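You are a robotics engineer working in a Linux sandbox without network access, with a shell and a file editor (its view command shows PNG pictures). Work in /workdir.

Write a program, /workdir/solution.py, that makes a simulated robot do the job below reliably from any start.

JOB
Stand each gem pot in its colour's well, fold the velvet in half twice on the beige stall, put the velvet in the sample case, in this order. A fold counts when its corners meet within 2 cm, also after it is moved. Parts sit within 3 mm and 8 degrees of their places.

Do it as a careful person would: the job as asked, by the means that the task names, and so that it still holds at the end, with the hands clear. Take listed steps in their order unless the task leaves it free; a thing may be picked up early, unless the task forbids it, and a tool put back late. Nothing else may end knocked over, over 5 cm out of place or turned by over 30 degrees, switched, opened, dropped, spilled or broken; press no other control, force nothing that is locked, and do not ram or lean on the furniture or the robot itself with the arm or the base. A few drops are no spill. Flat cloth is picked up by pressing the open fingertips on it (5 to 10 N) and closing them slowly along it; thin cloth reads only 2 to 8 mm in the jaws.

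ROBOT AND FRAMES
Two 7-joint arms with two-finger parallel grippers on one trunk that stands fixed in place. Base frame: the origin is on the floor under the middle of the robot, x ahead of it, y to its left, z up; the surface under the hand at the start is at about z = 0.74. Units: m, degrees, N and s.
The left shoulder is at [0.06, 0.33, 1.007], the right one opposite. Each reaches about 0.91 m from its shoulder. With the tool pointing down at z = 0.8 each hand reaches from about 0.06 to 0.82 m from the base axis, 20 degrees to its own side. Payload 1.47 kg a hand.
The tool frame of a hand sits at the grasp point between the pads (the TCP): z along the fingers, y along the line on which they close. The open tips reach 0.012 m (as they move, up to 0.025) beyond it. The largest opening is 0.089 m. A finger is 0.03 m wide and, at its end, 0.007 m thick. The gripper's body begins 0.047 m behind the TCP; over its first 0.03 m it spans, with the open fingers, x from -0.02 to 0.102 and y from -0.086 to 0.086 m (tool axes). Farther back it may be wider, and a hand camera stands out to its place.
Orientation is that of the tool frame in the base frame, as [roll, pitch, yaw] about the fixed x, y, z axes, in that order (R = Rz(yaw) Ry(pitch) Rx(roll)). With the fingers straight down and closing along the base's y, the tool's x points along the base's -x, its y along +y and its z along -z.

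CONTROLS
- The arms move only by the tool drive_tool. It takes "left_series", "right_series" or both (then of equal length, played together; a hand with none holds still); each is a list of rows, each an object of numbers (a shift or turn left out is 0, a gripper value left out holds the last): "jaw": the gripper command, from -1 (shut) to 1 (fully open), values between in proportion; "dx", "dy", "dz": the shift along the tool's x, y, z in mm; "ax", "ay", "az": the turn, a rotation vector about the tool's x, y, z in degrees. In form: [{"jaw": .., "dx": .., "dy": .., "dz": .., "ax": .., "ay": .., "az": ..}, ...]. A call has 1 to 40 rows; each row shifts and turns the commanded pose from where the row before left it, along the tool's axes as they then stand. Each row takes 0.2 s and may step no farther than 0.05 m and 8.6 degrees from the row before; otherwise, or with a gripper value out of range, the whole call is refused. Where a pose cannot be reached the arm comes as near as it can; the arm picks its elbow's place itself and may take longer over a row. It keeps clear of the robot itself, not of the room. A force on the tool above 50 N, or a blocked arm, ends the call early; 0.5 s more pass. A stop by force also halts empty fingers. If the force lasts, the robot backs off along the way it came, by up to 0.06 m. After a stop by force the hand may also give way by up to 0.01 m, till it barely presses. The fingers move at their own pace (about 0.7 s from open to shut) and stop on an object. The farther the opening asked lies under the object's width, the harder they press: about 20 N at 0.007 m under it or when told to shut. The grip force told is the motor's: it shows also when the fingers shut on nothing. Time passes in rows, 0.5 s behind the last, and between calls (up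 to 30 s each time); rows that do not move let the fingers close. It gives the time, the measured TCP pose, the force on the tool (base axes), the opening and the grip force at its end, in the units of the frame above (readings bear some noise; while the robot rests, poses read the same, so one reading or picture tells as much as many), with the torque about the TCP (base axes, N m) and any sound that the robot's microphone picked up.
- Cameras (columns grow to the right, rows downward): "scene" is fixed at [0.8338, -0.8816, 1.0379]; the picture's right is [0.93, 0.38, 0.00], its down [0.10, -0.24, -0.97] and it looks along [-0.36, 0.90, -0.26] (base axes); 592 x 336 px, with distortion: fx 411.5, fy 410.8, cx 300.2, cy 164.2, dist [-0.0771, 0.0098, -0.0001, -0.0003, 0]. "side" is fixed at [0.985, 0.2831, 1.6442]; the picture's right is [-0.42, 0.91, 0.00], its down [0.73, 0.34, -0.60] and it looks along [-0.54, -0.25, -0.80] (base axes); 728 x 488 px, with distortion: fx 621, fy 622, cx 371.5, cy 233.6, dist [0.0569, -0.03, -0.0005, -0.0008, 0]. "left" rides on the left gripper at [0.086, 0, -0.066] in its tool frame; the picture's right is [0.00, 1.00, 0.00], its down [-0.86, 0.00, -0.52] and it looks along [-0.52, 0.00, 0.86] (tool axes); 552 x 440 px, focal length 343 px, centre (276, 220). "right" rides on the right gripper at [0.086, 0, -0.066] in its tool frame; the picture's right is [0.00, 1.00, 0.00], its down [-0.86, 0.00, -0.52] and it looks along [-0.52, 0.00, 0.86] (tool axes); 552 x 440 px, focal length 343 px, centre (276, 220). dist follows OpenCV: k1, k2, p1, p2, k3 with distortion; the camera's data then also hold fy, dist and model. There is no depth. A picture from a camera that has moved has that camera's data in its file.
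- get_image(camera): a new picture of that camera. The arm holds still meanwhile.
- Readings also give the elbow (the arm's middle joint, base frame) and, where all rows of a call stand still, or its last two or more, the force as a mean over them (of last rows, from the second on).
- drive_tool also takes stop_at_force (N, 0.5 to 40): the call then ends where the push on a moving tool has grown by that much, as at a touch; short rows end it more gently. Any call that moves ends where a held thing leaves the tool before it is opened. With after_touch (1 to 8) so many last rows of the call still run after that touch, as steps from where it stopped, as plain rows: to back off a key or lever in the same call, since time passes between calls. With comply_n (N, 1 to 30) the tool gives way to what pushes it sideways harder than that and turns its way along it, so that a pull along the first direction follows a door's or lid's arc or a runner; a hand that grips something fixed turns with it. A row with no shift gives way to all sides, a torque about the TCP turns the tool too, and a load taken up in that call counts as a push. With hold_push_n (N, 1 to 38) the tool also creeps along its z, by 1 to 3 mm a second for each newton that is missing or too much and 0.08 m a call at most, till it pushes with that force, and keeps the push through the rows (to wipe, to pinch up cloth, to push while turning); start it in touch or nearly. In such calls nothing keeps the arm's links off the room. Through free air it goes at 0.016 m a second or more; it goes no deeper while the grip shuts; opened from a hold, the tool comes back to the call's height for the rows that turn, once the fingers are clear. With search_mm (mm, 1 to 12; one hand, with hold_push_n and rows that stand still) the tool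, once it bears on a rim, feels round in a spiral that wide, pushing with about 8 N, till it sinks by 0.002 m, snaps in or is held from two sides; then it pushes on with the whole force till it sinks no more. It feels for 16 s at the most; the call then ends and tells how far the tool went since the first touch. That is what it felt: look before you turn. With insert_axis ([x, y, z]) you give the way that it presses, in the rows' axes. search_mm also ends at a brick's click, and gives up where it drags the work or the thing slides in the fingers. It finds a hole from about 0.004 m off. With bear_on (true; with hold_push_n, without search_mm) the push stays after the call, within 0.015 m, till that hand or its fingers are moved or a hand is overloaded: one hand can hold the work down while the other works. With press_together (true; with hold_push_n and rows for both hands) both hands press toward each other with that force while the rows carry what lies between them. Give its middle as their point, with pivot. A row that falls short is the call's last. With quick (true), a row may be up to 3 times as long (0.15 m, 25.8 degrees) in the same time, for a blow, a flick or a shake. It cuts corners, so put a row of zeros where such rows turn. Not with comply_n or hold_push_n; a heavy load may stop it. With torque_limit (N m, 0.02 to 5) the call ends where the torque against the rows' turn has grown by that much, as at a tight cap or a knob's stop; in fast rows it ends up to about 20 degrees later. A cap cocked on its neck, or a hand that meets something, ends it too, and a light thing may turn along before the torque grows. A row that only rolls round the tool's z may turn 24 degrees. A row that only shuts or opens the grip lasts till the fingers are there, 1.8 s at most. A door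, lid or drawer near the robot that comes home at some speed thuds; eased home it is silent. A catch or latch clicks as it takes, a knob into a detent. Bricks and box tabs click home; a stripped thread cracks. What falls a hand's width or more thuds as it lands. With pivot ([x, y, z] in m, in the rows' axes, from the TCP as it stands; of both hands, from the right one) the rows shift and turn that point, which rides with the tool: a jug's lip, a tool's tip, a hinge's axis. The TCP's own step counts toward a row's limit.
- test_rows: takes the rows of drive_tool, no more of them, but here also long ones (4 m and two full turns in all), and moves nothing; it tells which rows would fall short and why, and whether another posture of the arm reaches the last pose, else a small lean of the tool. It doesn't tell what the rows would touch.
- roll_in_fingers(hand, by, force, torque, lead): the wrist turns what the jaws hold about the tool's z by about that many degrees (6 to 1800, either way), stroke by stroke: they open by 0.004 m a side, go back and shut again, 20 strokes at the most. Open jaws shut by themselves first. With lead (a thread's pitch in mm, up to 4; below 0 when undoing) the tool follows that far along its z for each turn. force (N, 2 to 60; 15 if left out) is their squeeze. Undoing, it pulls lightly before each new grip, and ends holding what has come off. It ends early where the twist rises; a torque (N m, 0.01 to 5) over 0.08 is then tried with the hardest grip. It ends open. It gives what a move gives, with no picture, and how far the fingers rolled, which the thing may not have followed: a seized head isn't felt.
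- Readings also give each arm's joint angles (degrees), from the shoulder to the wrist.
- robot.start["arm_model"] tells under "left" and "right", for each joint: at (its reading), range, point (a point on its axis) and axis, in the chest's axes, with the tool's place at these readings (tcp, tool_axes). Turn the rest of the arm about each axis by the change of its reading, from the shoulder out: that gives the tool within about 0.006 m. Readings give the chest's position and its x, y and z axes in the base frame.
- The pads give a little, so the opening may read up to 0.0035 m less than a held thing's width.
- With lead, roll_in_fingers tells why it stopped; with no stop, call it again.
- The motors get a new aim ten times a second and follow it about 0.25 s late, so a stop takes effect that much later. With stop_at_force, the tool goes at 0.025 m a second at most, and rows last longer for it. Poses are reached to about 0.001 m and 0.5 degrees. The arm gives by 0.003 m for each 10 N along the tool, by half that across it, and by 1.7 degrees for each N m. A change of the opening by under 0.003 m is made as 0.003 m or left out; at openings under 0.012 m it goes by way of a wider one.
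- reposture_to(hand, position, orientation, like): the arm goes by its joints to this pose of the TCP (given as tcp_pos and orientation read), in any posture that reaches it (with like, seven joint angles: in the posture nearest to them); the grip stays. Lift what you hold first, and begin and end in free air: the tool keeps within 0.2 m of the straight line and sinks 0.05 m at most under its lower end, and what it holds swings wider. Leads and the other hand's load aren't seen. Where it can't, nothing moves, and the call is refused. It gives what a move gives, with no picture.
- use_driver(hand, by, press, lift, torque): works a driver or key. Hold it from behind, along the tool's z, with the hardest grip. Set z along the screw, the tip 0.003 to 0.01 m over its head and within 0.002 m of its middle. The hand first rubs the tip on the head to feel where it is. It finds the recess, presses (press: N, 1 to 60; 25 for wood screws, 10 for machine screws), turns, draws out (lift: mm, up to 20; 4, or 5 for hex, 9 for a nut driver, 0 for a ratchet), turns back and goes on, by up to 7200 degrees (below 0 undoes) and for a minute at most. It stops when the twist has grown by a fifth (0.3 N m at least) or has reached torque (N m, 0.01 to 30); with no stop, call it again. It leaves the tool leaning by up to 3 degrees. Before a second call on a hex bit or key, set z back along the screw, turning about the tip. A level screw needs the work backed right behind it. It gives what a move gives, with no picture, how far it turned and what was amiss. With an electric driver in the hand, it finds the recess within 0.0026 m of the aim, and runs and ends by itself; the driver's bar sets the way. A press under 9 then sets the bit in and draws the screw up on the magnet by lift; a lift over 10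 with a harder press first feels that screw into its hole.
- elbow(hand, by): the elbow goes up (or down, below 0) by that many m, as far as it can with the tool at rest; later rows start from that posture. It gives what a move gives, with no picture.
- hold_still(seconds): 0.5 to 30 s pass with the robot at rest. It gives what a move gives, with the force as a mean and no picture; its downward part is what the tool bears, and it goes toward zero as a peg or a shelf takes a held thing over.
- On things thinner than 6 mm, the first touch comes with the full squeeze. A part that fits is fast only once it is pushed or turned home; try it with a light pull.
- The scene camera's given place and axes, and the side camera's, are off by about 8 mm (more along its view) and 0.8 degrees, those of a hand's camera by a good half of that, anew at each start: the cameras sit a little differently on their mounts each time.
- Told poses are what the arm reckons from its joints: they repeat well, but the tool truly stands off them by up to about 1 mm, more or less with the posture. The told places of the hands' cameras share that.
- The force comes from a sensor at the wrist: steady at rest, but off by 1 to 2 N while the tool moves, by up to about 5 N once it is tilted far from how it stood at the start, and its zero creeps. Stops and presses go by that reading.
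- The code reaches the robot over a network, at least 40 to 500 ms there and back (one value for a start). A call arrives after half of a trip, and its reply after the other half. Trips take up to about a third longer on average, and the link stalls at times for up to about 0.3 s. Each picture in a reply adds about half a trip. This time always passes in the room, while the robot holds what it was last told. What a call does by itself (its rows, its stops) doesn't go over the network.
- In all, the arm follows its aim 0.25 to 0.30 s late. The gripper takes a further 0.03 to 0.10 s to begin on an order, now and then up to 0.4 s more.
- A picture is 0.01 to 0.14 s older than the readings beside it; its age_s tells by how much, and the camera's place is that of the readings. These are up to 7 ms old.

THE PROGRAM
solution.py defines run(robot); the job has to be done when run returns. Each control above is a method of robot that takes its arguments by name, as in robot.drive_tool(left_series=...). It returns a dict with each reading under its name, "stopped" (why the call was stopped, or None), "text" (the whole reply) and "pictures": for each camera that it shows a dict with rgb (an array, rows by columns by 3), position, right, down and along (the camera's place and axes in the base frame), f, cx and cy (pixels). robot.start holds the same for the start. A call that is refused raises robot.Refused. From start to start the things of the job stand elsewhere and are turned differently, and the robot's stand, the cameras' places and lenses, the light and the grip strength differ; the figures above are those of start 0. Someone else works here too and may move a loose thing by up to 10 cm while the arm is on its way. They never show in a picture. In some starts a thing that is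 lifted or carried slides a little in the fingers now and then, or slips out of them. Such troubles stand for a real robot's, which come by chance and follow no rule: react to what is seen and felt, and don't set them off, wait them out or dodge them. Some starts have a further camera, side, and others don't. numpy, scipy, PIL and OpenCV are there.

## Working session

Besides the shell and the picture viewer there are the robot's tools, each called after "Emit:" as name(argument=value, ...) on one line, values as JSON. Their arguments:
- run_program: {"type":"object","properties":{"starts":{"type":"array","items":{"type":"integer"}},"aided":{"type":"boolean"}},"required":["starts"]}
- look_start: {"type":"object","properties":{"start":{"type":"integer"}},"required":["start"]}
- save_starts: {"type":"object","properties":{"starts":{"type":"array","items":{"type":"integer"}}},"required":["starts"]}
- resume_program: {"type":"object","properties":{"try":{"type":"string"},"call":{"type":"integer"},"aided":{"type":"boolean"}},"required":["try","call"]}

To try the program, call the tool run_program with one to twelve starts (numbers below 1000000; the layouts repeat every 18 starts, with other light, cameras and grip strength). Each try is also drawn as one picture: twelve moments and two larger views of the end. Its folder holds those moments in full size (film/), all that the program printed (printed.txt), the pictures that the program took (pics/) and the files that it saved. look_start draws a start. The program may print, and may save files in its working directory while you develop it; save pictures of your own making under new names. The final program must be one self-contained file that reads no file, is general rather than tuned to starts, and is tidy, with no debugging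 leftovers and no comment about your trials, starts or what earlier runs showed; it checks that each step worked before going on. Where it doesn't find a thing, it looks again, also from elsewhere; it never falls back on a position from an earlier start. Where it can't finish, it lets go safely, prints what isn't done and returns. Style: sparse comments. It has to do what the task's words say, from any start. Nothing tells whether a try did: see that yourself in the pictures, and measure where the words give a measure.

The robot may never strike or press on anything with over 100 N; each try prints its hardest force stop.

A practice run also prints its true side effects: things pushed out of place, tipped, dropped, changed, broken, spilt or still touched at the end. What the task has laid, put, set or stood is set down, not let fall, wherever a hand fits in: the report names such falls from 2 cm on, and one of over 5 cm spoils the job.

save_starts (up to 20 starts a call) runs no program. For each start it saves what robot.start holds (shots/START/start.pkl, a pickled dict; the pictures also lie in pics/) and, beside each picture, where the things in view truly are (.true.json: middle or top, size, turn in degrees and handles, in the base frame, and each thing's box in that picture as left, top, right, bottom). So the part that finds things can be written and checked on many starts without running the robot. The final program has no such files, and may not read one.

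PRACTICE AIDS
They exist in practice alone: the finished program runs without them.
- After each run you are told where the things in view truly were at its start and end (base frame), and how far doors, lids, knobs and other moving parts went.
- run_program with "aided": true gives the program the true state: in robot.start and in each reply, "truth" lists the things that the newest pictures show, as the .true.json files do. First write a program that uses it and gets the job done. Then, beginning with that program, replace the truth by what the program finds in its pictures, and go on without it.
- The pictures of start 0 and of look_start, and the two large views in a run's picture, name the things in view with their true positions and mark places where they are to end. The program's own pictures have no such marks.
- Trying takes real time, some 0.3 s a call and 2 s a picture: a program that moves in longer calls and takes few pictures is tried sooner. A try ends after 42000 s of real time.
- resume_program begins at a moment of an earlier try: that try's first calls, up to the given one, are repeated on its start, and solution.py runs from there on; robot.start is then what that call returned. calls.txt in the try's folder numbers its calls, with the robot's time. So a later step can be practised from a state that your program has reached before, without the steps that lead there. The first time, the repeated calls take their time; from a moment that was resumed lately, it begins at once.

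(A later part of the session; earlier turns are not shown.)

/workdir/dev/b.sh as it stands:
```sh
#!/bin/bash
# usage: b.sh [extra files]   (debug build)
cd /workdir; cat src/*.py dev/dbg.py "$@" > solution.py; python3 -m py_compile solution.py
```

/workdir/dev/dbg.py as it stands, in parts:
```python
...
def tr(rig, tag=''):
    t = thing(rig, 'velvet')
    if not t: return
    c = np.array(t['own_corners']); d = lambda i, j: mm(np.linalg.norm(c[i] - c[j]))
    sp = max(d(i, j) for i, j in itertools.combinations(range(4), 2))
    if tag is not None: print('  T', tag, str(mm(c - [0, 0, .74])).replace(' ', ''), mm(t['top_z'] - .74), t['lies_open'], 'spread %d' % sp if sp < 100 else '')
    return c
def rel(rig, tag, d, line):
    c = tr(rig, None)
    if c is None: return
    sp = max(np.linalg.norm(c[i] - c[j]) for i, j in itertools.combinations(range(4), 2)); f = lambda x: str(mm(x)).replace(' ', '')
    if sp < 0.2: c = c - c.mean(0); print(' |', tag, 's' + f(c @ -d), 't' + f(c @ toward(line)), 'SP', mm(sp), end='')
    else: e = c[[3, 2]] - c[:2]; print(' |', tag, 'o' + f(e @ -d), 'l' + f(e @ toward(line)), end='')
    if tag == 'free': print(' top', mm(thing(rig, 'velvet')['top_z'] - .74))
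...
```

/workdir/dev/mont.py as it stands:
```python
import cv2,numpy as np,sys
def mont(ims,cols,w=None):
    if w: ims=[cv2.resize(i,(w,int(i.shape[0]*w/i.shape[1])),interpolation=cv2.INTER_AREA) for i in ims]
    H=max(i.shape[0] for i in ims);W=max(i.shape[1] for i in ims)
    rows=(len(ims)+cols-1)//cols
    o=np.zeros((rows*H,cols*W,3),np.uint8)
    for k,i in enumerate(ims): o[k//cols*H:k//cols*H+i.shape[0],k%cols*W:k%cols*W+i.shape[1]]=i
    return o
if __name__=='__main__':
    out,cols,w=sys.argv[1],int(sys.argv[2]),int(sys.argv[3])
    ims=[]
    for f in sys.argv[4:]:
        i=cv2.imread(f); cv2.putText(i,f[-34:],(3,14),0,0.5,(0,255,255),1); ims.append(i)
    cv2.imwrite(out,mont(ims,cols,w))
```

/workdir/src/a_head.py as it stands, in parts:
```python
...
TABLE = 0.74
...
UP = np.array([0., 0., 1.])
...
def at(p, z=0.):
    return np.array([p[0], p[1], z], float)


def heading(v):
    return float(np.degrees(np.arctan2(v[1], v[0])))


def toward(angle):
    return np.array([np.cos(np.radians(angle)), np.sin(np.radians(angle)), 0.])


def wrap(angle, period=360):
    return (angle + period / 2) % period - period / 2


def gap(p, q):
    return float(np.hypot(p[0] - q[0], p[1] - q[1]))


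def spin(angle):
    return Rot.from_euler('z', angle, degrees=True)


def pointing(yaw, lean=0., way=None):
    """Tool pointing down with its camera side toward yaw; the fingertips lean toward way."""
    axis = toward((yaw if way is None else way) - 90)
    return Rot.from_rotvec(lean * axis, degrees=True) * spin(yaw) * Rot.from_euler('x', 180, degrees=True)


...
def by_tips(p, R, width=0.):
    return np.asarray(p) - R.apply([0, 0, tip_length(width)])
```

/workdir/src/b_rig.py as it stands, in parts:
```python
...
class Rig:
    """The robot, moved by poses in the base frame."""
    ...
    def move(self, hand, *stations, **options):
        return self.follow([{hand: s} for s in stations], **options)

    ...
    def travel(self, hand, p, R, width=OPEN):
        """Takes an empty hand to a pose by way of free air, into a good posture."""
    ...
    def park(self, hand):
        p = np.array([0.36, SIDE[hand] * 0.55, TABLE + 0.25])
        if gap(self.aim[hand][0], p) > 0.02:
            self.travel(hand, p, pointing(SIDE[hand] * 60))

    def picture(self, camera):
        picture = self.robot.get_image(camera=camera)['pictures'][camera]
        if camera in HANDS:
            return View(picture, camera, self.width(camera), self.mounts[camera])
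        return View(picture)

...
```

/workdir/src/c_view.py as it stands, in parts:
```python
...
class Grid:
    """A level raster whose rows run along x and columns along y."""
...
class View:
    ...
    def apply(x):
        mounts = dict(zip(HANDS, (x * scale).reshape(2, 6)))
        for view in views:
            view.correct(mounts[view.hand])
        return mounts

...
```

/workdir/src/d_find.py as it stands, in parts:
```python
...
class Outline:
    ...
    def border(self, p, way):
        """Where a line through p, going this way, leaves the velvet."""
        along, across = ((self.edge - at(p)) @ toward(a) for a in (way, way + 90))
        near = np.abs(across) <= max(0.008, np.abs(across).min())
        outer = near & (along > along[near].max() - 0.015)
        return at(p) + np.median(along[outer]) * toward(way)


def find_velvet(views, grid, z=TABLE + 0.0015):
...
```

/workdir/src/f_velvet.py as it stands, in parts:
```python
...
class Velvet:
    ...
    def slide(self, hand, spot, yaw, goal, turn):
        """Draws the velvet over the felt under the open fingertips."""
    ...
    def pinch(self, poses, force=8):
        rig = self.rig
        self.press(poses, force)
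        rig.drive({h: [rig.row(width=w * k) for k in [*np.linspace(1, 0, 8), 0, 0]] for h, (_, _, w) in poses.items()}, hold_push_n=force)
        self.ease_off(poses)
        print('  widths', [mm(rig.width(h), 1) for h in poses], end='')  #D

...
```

View /workdir/dev/m.png

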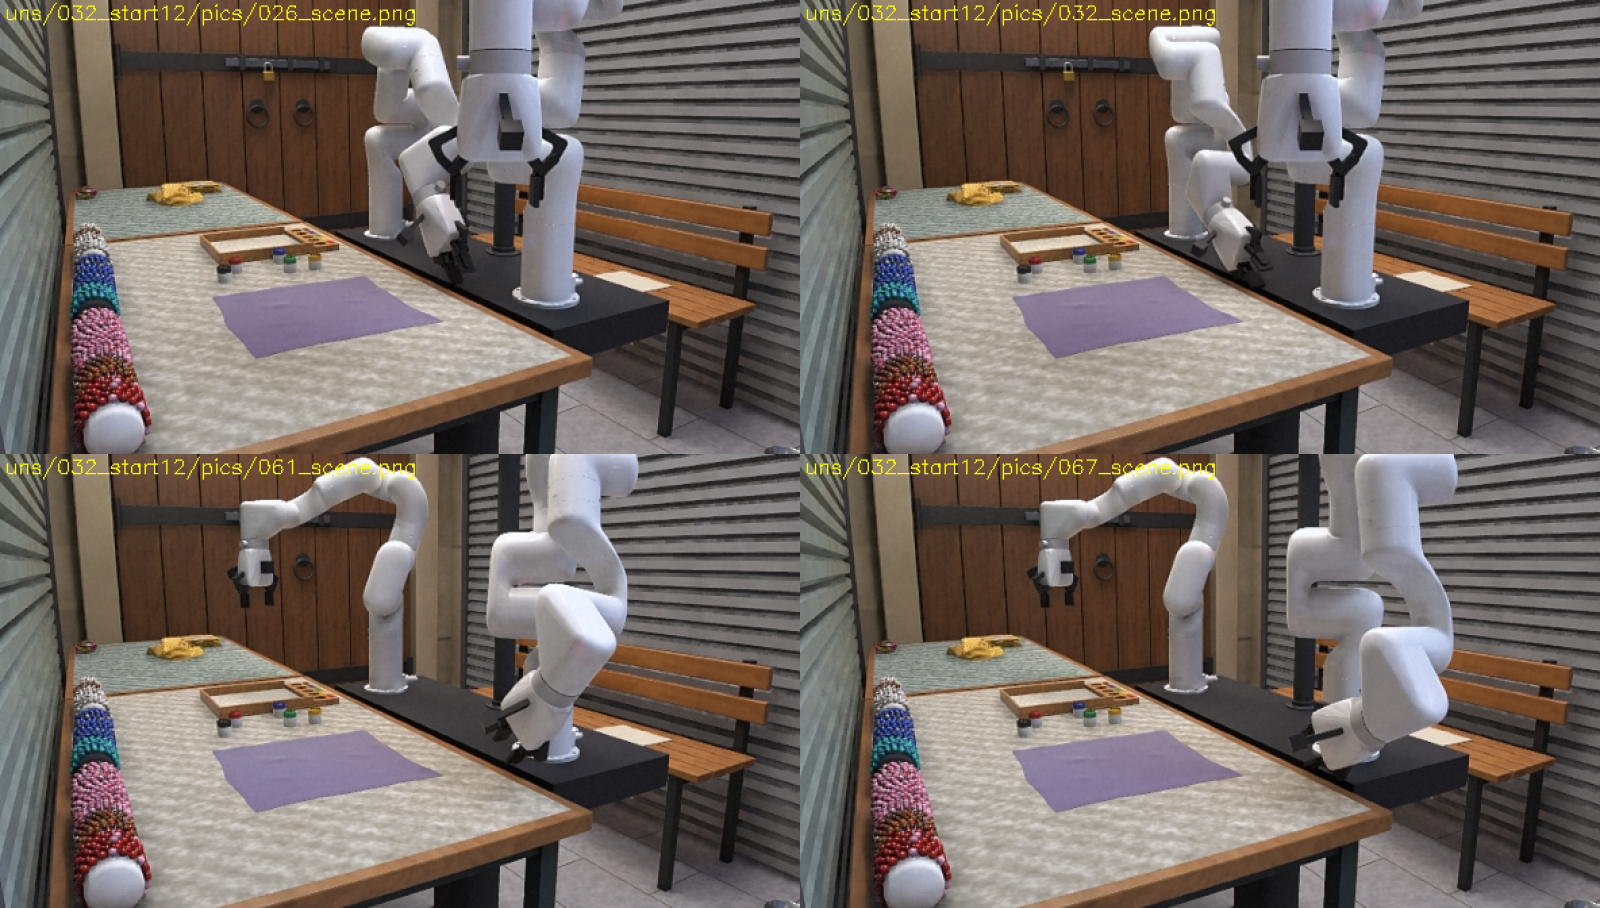

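```bash
cd /workdir && tail -1 runs/026_start25/calls.txt runs/031_start61/calls.txt 2>/dev/null || (tail -n1 runs/026_start25/calls.txt; tail -n1 runs/031_start61/calls.txt); cat > dev/r7.py <<'E'
def one(p, z, way, lean=0., w=0.):
    R = pointing(wrap(way - 90, 180) - 0, lean, way + 180)
    return by_tips(at(p, TABLE + z), R, w), R
def snap(rig, c):
    rig.travel('right', at(c, 0.88), pointing(-90)); return [rig.picture('right')]
def run(robot):
    rig = Rig(robot); rig.mounts = {h: np.array(m) for h, m in MOUNTS.items()}
    class S: pass
    S.rig = rig; V = Velvet(S); rig.park('left')
    views = snap(rig, [0.57, 0.1]); o = find_velvet(views, Grid([0.57, 0.1], 0.3, 0.001)); stack = at(tr(rig).mean(0))
    k = int(np.argmin([gap(c, stack) for c in o.corners]))
    for mode in MODES:
        if mode == 'crease': edge = o.border(o.middle, o.yaw + 180); L = 0.16; w = 0.04; out = 0.004
        if mode == 'apex': edge = o.corners[(k + 2) % 4]; L = 0.225; w = 0.05; out = 0.002
        if mode == 'stack': edge = o.corners[k]; L = 0.225; w = 0.05; out = 0.004
        turn = wrap(-150 - heading(edge - o.middle)); c = np.array([0.5, 0.1, 0])
        if abs(turn) > 40:
            V.slide('right', o.middle, -45 - turn / 2, c, turn); rel(rig, 'slid', UP, 0)
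            edge = c + spin(turn).apply(edge - o.middle); o = find_velvet(snap(rig, c), Grid(c, 0.3, 0.001))
            edge = o.border(o.middle, heading(edge - o.middle)) if mode == 'crease' else min(o.corners, key=lambda p: gap(p, edge))
        way = heading(edge - o.middle); d = toward(way); rel(rig, 'before', d, way + 90)
        spot = edge + (out - w / 2) * d
        rig.travel('right', *one(spot, 0.06, way), w)
        V.pinch({'right': (*one(spot, 0, way, 0, w), w)}); rig.picture('right'); rel(rig, 'pinched', d, way + 90)
        first = spot - 0.14 * d; end = first + (L + 0.02) * d
        rig.move('right', one(first, L, way, 15), one(first, L, way, 15), one(first, L, way, 15), step=0.02); rel(rig, 'hang', UP, way + 90); rig.picture('scene')
        rig.move('right', one(first + 0.02 * d, L - 0.028, way, 15), one(first + 0.05 * d, L - 0.04, way, 15), one(end, 0.012, way, 40), step=0.013); rel(rig, 'laid', d, way + 90)
        rig.move('right', *[(*one(end, 0.012 + 0.3 * x, way, 40), x) for x in (0.013, 0.013, 0.025, 0.04)], one(end + 0.04 * d, 0.06, way, 40), step=0.015); rel(rig, 'free', d, way + 90)
        c = end - L / 2 * d; o = find_velvet(snap(rig, c), Grid(c, 0.3, 0.001)); stack = at(tr(rig, None).mean(0))
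        k = int(np.argmin([gap(c, stack) for c in o.corners]))
E
(echo "MOUNTS = $(cat runs/026_start25/mounts.txt)"; echo "MODES = ['apex']") > dev/k.py; dev/b.sh dev/k.py dev/r7.py
```

```text
59 124.1 s get_image
58 128.9 s get_image
```

Emit:
resume_program(try="026_start25", call=59, aided=true)

```text
start 25: the program ran to its end; ended at 188 s after 32 calls; force stops 0; side effects: none; picture: runs/033_start25/film.png
truly, at the start (base frame, m): red gem pot middle [0.553, -0.074, 0.757], turned -138.0 degrees; yellow gem pot middle [0.466, -0.109, 0.757], turned 13.0 degrees; green gem pot middle [0.491, -0.2, 0.757], turned -8.0 degrees; blue gem pot middle [0.371, -0.101, 0.757], turned 75.0 degrees; black gem pot middle [0.612, -0.199, 0.757], turned -77.0 degrees; velvet middle [0.481, 0.211, 0.74], its own corners [[0.383, 0.426, 0.741], [0.272, 0.122, 0.741], [0.573, 0.005, 0.741], [0.684, 0.309, 0.741]], 100% lying open; beige stall top [0.585, -0.04, 0.74], turned -90.0 degrees; sample case top [0.48, -0.355, 0.746], turned -90.0 degrees; sample case middle [0.448, -0.355, 0.755], turned -90.0 degrees
truly, at the end (base frame, m): red gem pot middle [0.553, -0.074, 0.757], turned -138.0 degrees; yellow gem pot middle [0.466, -0.109, 0.757], turned 13.0 degrees; green gem pot middle [0.491, -0.2, 0.757], turned -8.0 degrees; blue gem pot middle [0.371, -0.101, 0.757], turned 75.0 degrees; black gem pot middle [0.612, -0.199, 0.757], turned -77.0 degrees; velvet middle [0.402, 0.035, 0.746], its own corners [[0.484, 0.105, 0.741], [0.498, 0.089, 0.741], [0.494, 0.085, 0.741], [0.483, 0.097, 0.745]], 27% lying open; beige stall top [0.585, -0.04, 0.74], turned -90.0 degrees; sample case top [0.48, -0.355, 0.746], turned -90.0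 degrees; sample case middle [0.448, -0.355, 0.755], turned -90.0 degrees
  T  [[662,43,1],[657,51,1],[647,48,1],[652,45,3]] 25 0.27 spread 16
   STOP 147.7 stopped in row 4 (right hand): the held thing left the tool; the commanded pose is now the measured one
 | slid s[0,0,0,-2] t[6,-2,-3,0] SP 16 | before s[8,0,-6,-2] t[-2,-4,4,2] SP 16  widths [2.7] | pinched s[4,3,-3,-4] t[-5,-2,6,2] SP 13 | hang s[0,8,5,-12] t[-14,14,11,-10] SP 34 | laid s[0,5,-1,-4] t[-12,9,10,-6] SP 22 | free s[1,4,-1,-4] t[-12,9,10,-6] SP 22 top 26
```

```bash
cd /workdir && sed -i "s/MODES.*/MODES = ['crease', 'stack']/" dev/k.py; dev/b.sh dev/k.py dev/r7.py
```

```text
(no output)
```

Emit:
resume_program(try="026_start25", call=59, aided=true)

```text
start 25: the program ran to its end; ended at 235 s after 51 calls; force stops 0; side effects: none; picture: runs/034_start25/film.png
truly, at the start (base frame, m): red gem pot middle [0.553, -0.074, 0.757], turned -138.0 degrees; yellow gem pot middle [0.466, -0.109, 0.757], turned 13.0 degrees; green gem pot middle [0.491, -0.2, 0.757], turned -8.0 degrees; blue gem pot middle [0.371, -0.101, 0.757], turned 75.0 degrees; black gem pot middle [0.612, -0.199, 0.757], turned -77.0 degrees; velvet middle [0.481, 0.211, 0.74], its own corners [[0.383, 0.426, 0.741], [0.272, 0.122, 0.741], [0.573, 0.005, 0.741], [0.684, 0.309, 0.741]], 100% lying open; beige stall top [0.585, -0.04, 0.74], turned -90.0 degrees; sample case top [0.48, -0.355, 0.746], turned -90.0 degrees; sample case middle [0.448, -0.355, 0.755], turned -90.0 degrees
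truly, at the end (base frame, m): red gem pot middle [0.553, -0.074, 0.757], turned -138.0 degrees; yellow gem pot middle [0.466, -0.109, 0.757], turned 13.0 degrees; green gem pot middle [0.491, -0.2, 0.757], turned -8.0 degrees; blue gem pot middle [0.371, -0.101, 0.757], turned 75.0 degrees; black gem pot middle [0.612, -0.199, 0.757], turned -77.0 degrees; velvet middle [0.393, 0.048, 0.745], its own corners [[0.315, -0.018, 0.747], [0.315, -0.003, 0.74], [0.289, 0.078, 0.741], [0.314, -0.013, 0.749]], 30% lying open; beige stall top [0.585, -0.04, 0.74], turned -90.0 degrees; sample case top [0.48, -0.355, 0.746], turned -90.0 degrees; sample case middle [0.448, -0.355, 0.755], turned -90.0 degrees
  T  [[662,43,1],[657,51,1],[647,48,1],[652,45,3]] 25 0.27 spread 16
 | before s[7,3,-7,-3] t[4,-4,-2,1] SP 16  widths [2.7] | pinched s[11,6,-3,-14] t[2,1,4,-7] SP 27 | hang s[6,3,3,-11] t[10,0,-9,-2] SP 41 | laid s[10,1,-6,-5] t[-1,7,5,-12] SP 20 | free s[10,1,-7,-4] t[-2,7,5,-10] SP 18 top 25
 | slid s[1,1,1,-3] t[-3,-6,-2,10] SP 18 | before s[-8,-4,3,9] t[7,-4,-7,4] SP 18  widths [2.7] | pinched s[6,6,-17,6] t[8,-4,-9,5] SP 30 | hang o[-4,223] l[-4,-36] | laid s[-3,-1,9,-5] t[28,16,-69,24] SP 98 | free s[-10,-2,21,-8] t[28,15,-66,23] SP 100 top 29
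```

```bash
cd /workdir; python3 dev/mont.py dev/m.png 4 470 $(ls runs/033*/pics/*.png runs/034*/pics/*.png)
```

```text
(no output)
```

View /workdir/dev/m.png

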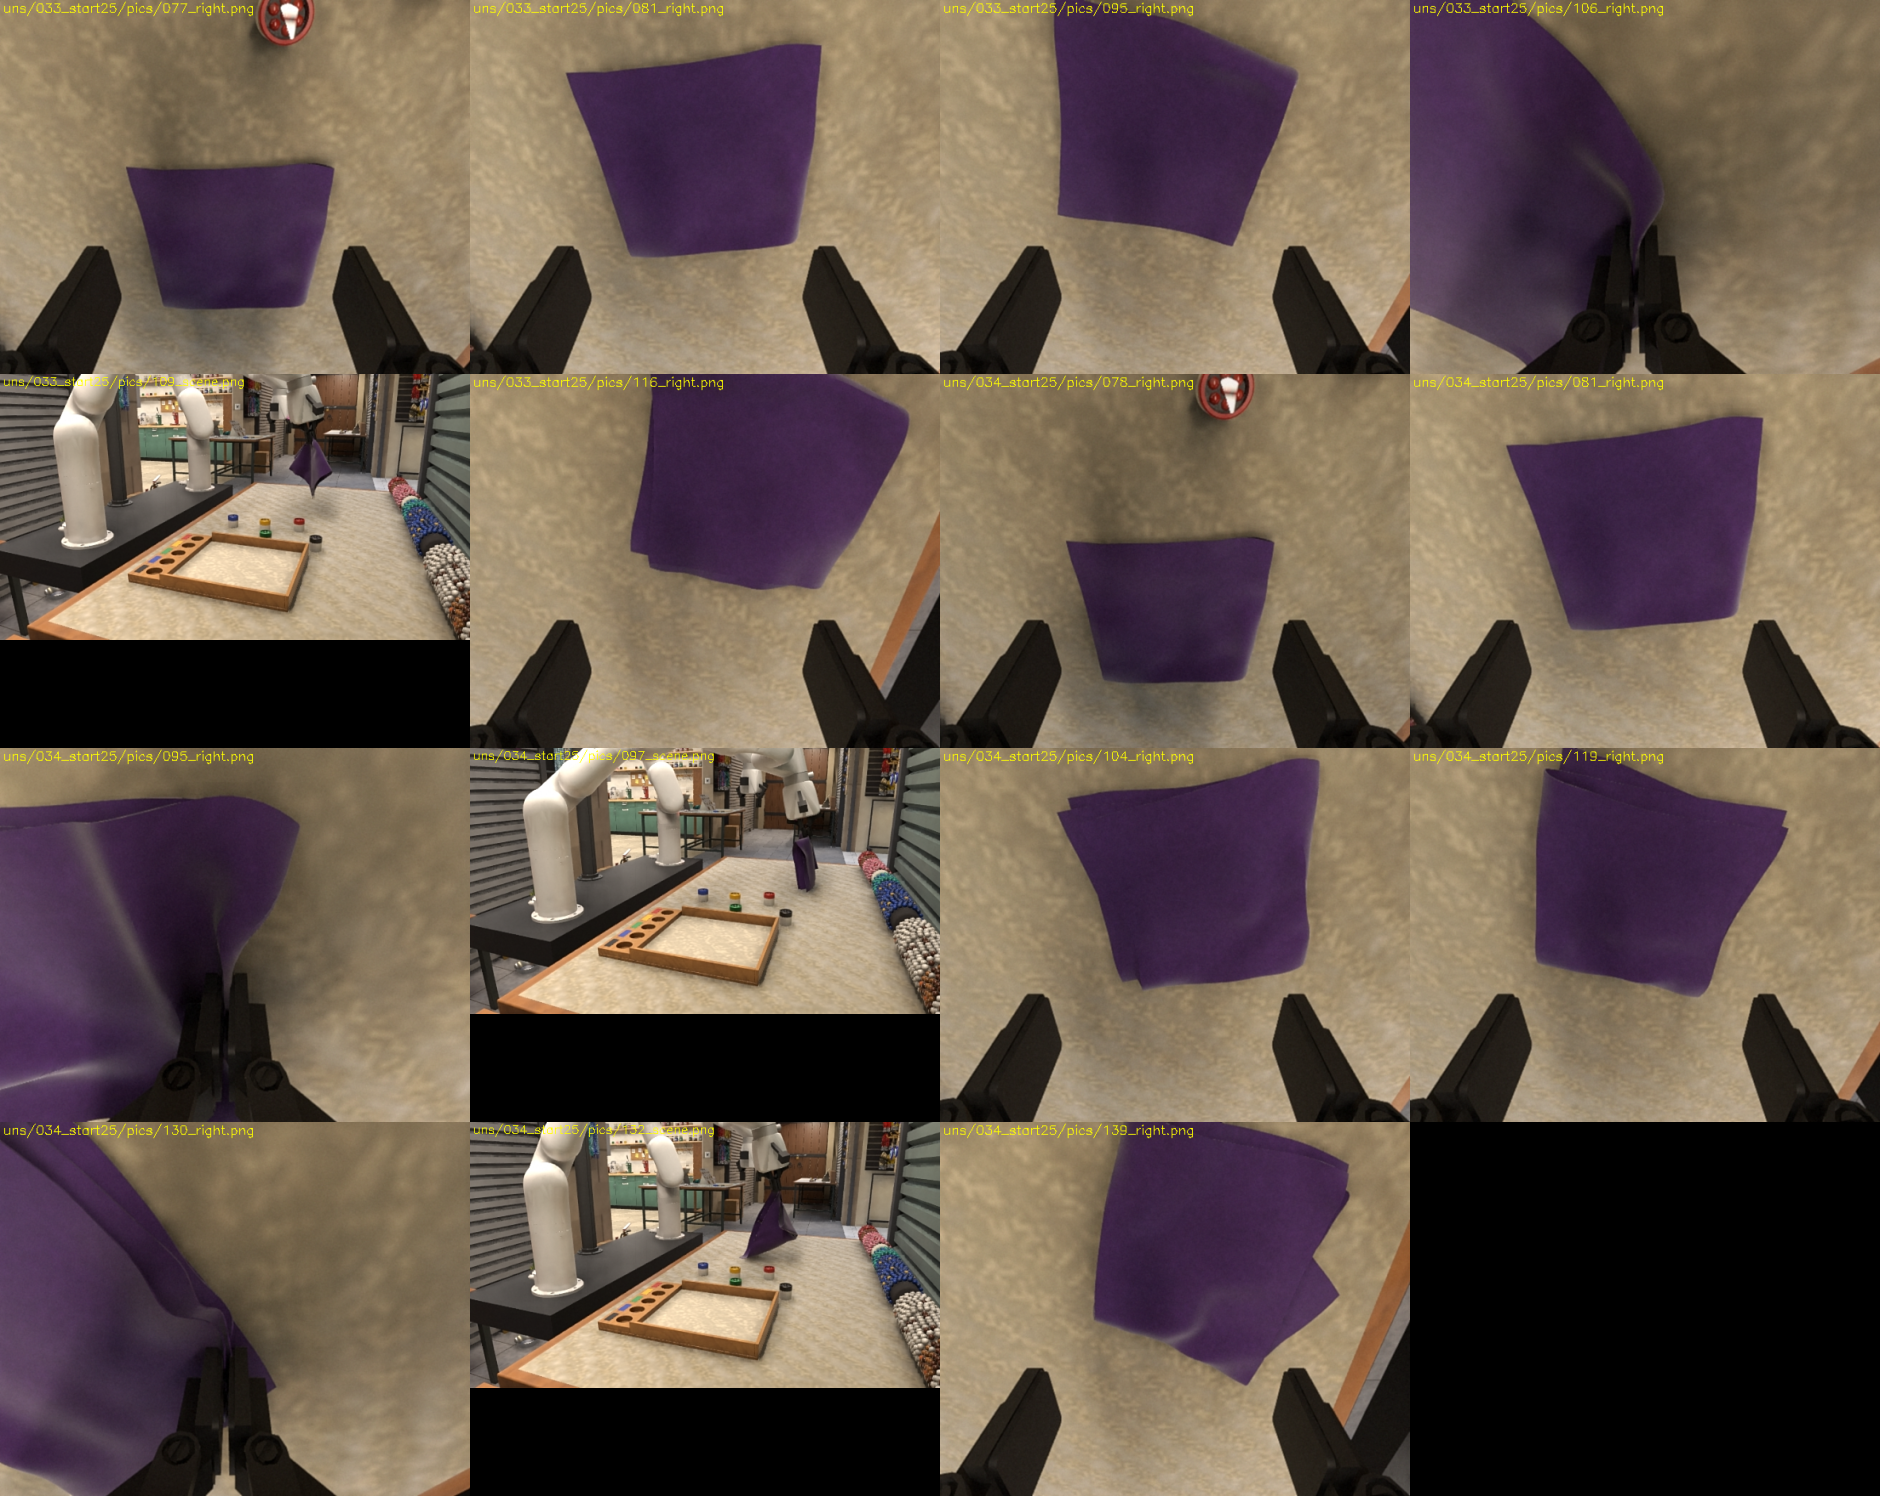

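```bash
cd /workdir && ls && ls src dev runs 2>/dev/null | head -100 && wc -l src/*.py dev/*.py && cat src/a_head.py src/b_rig.py
```

```text
__pycache__
dev
pics
runs
shots
solution.py
src
start0
dev:
b.sh
cl.py
crop.py
dbg.py
e1.py
e10.py
e11.py
e12.py
e13.py
e14.py
e15.py
e16.py
e17.py
e2.py
e3.py
e4.py
e5.py
e6.py
e7.py
e8.py
e9.py
hand.png
k.py
lib0.py
lib1.py
m.png
mont.py
mounts.pkl
off.py
r1.py
r2.py
r3.py
r4.py
r5.py
r6.py
r7.py
r_pots.py
side.png
t.py
t_cal.py
t_case.py
t_col.py
t_find.py
t_lid.py
t_vel.py
v.sh

runs:
002_start8
003_start8
004_start12
005_start12
006_start12
006_start9
007_start102
007_start12
007_start30
007_start48
007_start66
007_start84
008_start12
009_start12
010_start12
011_start12
012_start12
013_start12
014_start7
015_start25
015_start43
015_start61
015_start7
016_start25
016_start43
016_start61
016_start7
017_start25
017_start43
017_start61
017_start7
018_start0
019_start25
019_start43
019_start61
019_start7
020_start10
020_start15
020_start19
020_start3
020_start34
020_start5
021_start10
021_start12
021_start16
022_start12
023_start61
024_start7
025_start25
025_start43
025_start61
    67 src/a_head.py
   169 src/b_rig.py
   152 src/c_view.py
   203 src/d_find.py
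   198 src/e_pots.py
    87 src/f_velvet.py
    78 dev/cl.py
     9 dev/crop.py
    57 dev/dbg.py
    19 dev/e1.py
     5 dev/e10.py
    26 dev/e11.py
    37 dev/e12.py
    11 dev/e13.py
    33 dev/e14.py
    17 dev/e15.py
    19 dev/e16.py
    14 dev/e17.py
    21 dev/e2.py
    22 dev/e3.py
    21 dev/e4.py
    18 dev/e5.py
    32 dev/e6.py
    19 dev/e7.py
    18 dev/e8.py
    19 dev/e9.py
     2 dev/k.py
    45 dev/lib0.py
    91 dev/lib1.py
    14 dev/mont.py
    25 dev/off.py
    28 dev/r1.py
    27 dev/r2.py
     6 dev/r3.py
    37 dev/r4.py
    13 dev/r5.py
    17 dev/r6.py
    30 dev/r7.py
     2 dev/r_pots.py
     4 dev/t.py
    14 dev/t_cal.py
    20 dev/t_case.py
    26 dev/t_col.py
    21 dev/t_find.py
    15 dev/t_lid.py
    16 dev/t_vel.py
  1824 total
"""Stands the gem pots in their wells, folds the velvet twice and lays it in the sample case."""
import itertools

import cv2
import numpy as np
from scipy import ndimage
from scipy.optimize import least_squares, linear_sum_assignment
from scipy.spatial.transform import Rotation as Rot

HANDS = ('left', 'right')
SIDE = {'left': 1, 'right': -1}
TABLE = 0.74
OPEN = 0.089
UP = np.array([0., 0., 1.])
CAM_AT = np.array([0.086, 0., -0.066])
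CAM_AXES = Rot.from_matrix([[0, -0.854, -0.52], [1, 0, 0], [0, -0.52, 0.854]])


class Trouble(Exception):
    pass


# ---------------------------------------------------------------- geometry

def unit(v):
    v = np.asarray(v, float)
    return v / np.linalg.norm(v)


def at(p, z=0.):
    return np.array([p[0], p[1], z], float)


def heading(v):
    return float(np.degrees(np.arctan2(v[1], v[0])))


def toward(angle):
    return np.array([np.cos(np.radians(angle)), np.sin(np.radians(angle)), 0.])


def wrap(angle, period=360):
    return (angle + period / 2) % period - period / 2


def gap(p, q):
    return float(np.hypot(p[0] - q[0], p[1] - q[1]))


def spin(angle):
    return Rot.from_euler('z', angle, degrees=True)


def pointing(yaw, lean=0., way=None):
    """Tool pointing down with its camera side toward yaw; the fingertips lean toward way."""
    axis = toward((yaw if way is None else way) - 90)
    return Rot.from_rotvec(lean * axis, degrees=True) * spin(yaw) * Rot.from_euler('x', 180, degrees=True)


def tip_length(width):
    """How far the fingertips stand beyond the TCP; they swing on 55 mm links."""
    return np.sqrt(0.055 ** 2 - (width / 2 - 0.0085) ** 2) - 0.0292


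def by_tips(p, R, width=0.):
    return np.asarray(p) - R.apply([0, 0, tip_length(width)])


# ---------------------------------------------------------------- moving

class Arm:
    """Kinematics of one arm, for choosing poses and postures that it can take."""

    def __init__(self, model, chest):
        self.zero, self.limits = np.radians(model['at']), np.radians(model['range'])
        self.points, self.tcp = np.array(model['point']) + chest, np.array(model['tcp']) + chest
        self.axes = np.array([unit(a) for a in model['axis']])
        self.tool = np.array(model['tool_axes']).T
        self.shoulder = self.points[0]

    def forward(self, q):
        R, t, points, axes = np.eye(3), np.zeros(3), [], []
        turns = Rot.from_rotvec(self.axes * (q - self.zero)[:, None]).as_matrix()
        for point, axis, turn in zip(self.points, self.axes, turns):
            points.append(R @ point + t)
            axes.append(R @ axis)
            t, R = t + R @ (point - turn @ point), R @ turn
        return R @ self.tcp + t, R @ self.tool, np.array(points), np.array(axes)

    def solve(self, p, R):
        """Joint angles for a pose, with the elbow up as far as may be; None if out of reach."""
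        R = R.as_matrix()
        wrist = p - 0.25 * R[:, 2] - self.shoulder
        if np.linalg.norm(wrist) > 0.72:
            return None
        for swivel in (0, 0.6, -0.6):
            q = np.array([self.axes[0][2] * np.arctan2(wrist[1], wrist[0]) - swivel, 0.2, swivel, 2, 0, 0.9, 0])
            _, now, _, axes = self.forward(q)
            q[6] = np.arctan2(np.cross(now[:, 0], R[:, 0]) @ axes[6], now[:, 0] @ R[:, 0])
            for step in range(50):
                tcp, now, points, axes = self.forward(q)
                miss = np.r_[p - tcp, 0.3 * Rot.from_matrix(R @ now.T).as_rotvec()]
                if np.linalg.norm(miss) < 2e-4:
                    return np.degrees(q)
                keep = 0.1 * (step < 25)
                J = np.vstack([np.cross(axes, tcp - points).T, 0.3 * axes.T, keep * np.eye(7)[2]])
                d = np.linalg.solve(J.T @ J + 1e-4 * np.eye(7), J.T @ np.r_[miss, keep * (swivel - q[2])])
                q = np.clip(q + d * 0.4 / max(np.abs(d).max(), 0.4), self.limits[:, 0] + 0.05, self.limits[:, 1] - 0.05)
        return None


class Rig:
    """The robot, moved by poses in the base frame."""

    HIGH = TABLE + 0.13

    def __init__(self, robot):
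        self.robot, self.state = robot, robot.start
        if 'left_tcp_pos' not in self.state: self.state = robot.hold_still(seconds=0.5)  #D
        chest = np.array(self.state['chest position'])
        self.arms = {h: Arm(robot.start['arm_model'][h], chest) for h in HANDS}
        self.aim = {h: self.pose(h) for h in HANDS}
        self.mounts = {h: np.zeros(6) for h in HANDS}

    def pose(self, hand):
        return (np.array(self.state[hand + '_tcp_pos']),
                Rot.from_euler('xyz', self.state[hand + '_orientation'], degrees=True))

    def width(self, hand):
        return max(self.state[hand + '_width'], 0.)

    def reaches(self, hand, p, R):
        return self.arms[hand].solve(p, R) is not None

    @staticmethod
    def row(shift=(0, 0, 0), turn=(0, 0, 0), width=None):
        row = dict(zip(('dx', 'dy', 'dz', 'ax', 'ay', 'az'), map(float, [*np.multiply(shift, 1000), *turn])))
        if width is not None:
            row['jaw'] = float(np.clip(2 * width / OPEN - 1, -1, 1))
        return row

    def drive(self, rows, **options):
        """Plays the rows and tells why they were stopped, if they were."""
        self.state = self.robot.drive_tool(**{h + '_series': r for h, r in rows.items()}, **options)
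        for hand in rows:
            p, R = self.aim[hand]
            for r in rows[hand]:
                p = p + R.apply([r['dx'], r['dy'], r['dz']]) / 1000
                R = R * Rot.from_rotvec([r['ax'], r['ay'], r['az']], degrees=True)
            q, S = self.pose(hand)
            astray = np.linalg.norm(p - q) > 0.006 or (R.inv() * S).magnitude() > 0.04
            self.aim[hand] = (q, S) if astray or self.state['stopped'] or 'hold_push_n' in options else (p, R)
            open('log.txt', 'a').write(f"{self.state['time']} {hand} {len(rows[hand])} {mm(q)} {mm(q - p, 1)} {mm(self.width(hand))} {options}\n")  #D
            if np.linalg.norm(p - q) > 0.009 and not options: print('   astray', hand, mm(p), mm(q - p), round(np.degrees((R.inv() * S).magnitude()), 1))  #D
        if self.state['stopped'] and 'stop_at_force' not in options: print('   STOP', self.state['time'], self.state['stopped'][:110])  #D
        return self.state['stopped']

    def follow(self, stations, step=0.04, turn=8., **options):
        """Straight from station to station; each maps hands to (place, attitude[, opening])."""
        last = dict(self.aim)
        rows = {h: [] for h in stations[0]}
        for station in stations:
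            moves = {h: (s[0] - last[h][0], (last[h][1].inv() * s[1]).as_rotvec(degrees=True)) for h, s in station.items()}
            n = int(max(max(np.linalg.norm(d) / step, np.linalg.norm(a) / turn) for d, a in moves.values())) + 1
            for h, (d, a) in moves.items():
                for k in range(n):
                    R = last[h][1] * Rot.from_rotvec(a * k / n, degrees=True)
                    rows[h].append(self.row(R.inv().apply(d / n), a / n, *station[h][2:]))
                last[h] = station[h][:2]
        for k in range(0, max(map(len, rows.values())), 40):
            if self.drive({h: r[k:k + 40] for h, r in rows.items()}, **options):
                break
        return self.state['stopped']

    def move(self, hand, *stations, **options):
        return self.follow([{hand: s} for s in stations], **options)

    def grip(self, hands, width, rows=2):
        return self.drive({h: [self.row(width=width)] * rows for h in hands})

    def trim(self, poses, within=0.0006):
        """Takes out what the arms are left off by after a move."""
        for _ in range(2):
            if all(gap(self.pose(h)[0], p) < within for h, (p, _) in poses.items()):
                break
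            self.aim.update({h: (self.pose(h)[0], self.aim[h][1]) for h in poses})
            self.follow([poses])
        self.aim.update({h: (self.pose(h)[0], self.aim[h][1]) for h in poses})

    def rise(self, hand, z=HIGH):
        for _ in range(2):
            p, R = self.aim[hand]
            if p[2] < z - 0.01:
                self.move(hand, (at(p, z), R))

    def travel(self, hand, p, R, width=OPEN):
        """Takes an empty hand to a pose by way of free air, into a good posture."""
        over = at(p, max(p[2], self.HIGH))
        joints = self.arms[hand].solve(over, R)
        if joints is None:
            return False
        self.rise(hand)
        try:
            self.state = self.robot.reposture_to(hand=hand, position=over.tolist(), like=joints.tolist(),
                                                 orientation=R.as_euler('xyz', degrees=True).tolist())
        except self.robot.Refused as why:  #D
            print('   refused', hand, mm(over), str(why)[:150]); return False  #D
        except self.robot.Refused:
            return False
        arrived = np.linalg.norm(self.pose(hand)[0] - over) < 0.006
        if not arrived: print('   travel short', hand, mm(over), self.state['stopped'])  #D
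        self.aim[hand] = (over, R) if arrived else self.pose(hand)
        if arrived and (p[2] < self.HIGH or abs(self.width(hand) - width) > 0.004):
            return not self.move(hand, (p, R, width), (p, R, width))
        return arrived

    def park(self, hand):
        p = np.array([0.36, SIDE[hand] * 0.55, TABLE + 0.25])
        if gap(self.aim[hand][0], p) > 0.02:
            self.travel(hand, p, pointing(SIDE[hand] * 60))

    def picture(self, camera):
        picture = self.robot.get_image(camera=camera)['pictures'][camera]
        if camera in HANDS:
            return View(picture, camera, self.width(camera), self.mounts[camera])
        return View(picture)

    def look(self, hand, target, yaw, lean, distance):
        """A picture with the target in its middle, from this side or the nearest that can be reached."""
        for turn, tilt in ((0, 0), (0, -12), (0, 12), (30, 0), (-30, 0), (60, 0), (-60, 0), (-yaw, 45 - lean)):
            R = pointing(yaw + turn, lean + tilt)
            p = at(target, TABLE) - distance * (R * CAM_AXES).apply(UP) - R.apply(CAM_AT)
            if self.travel(hand, p, R):
                return [self.picture(hand)]
        return []
```

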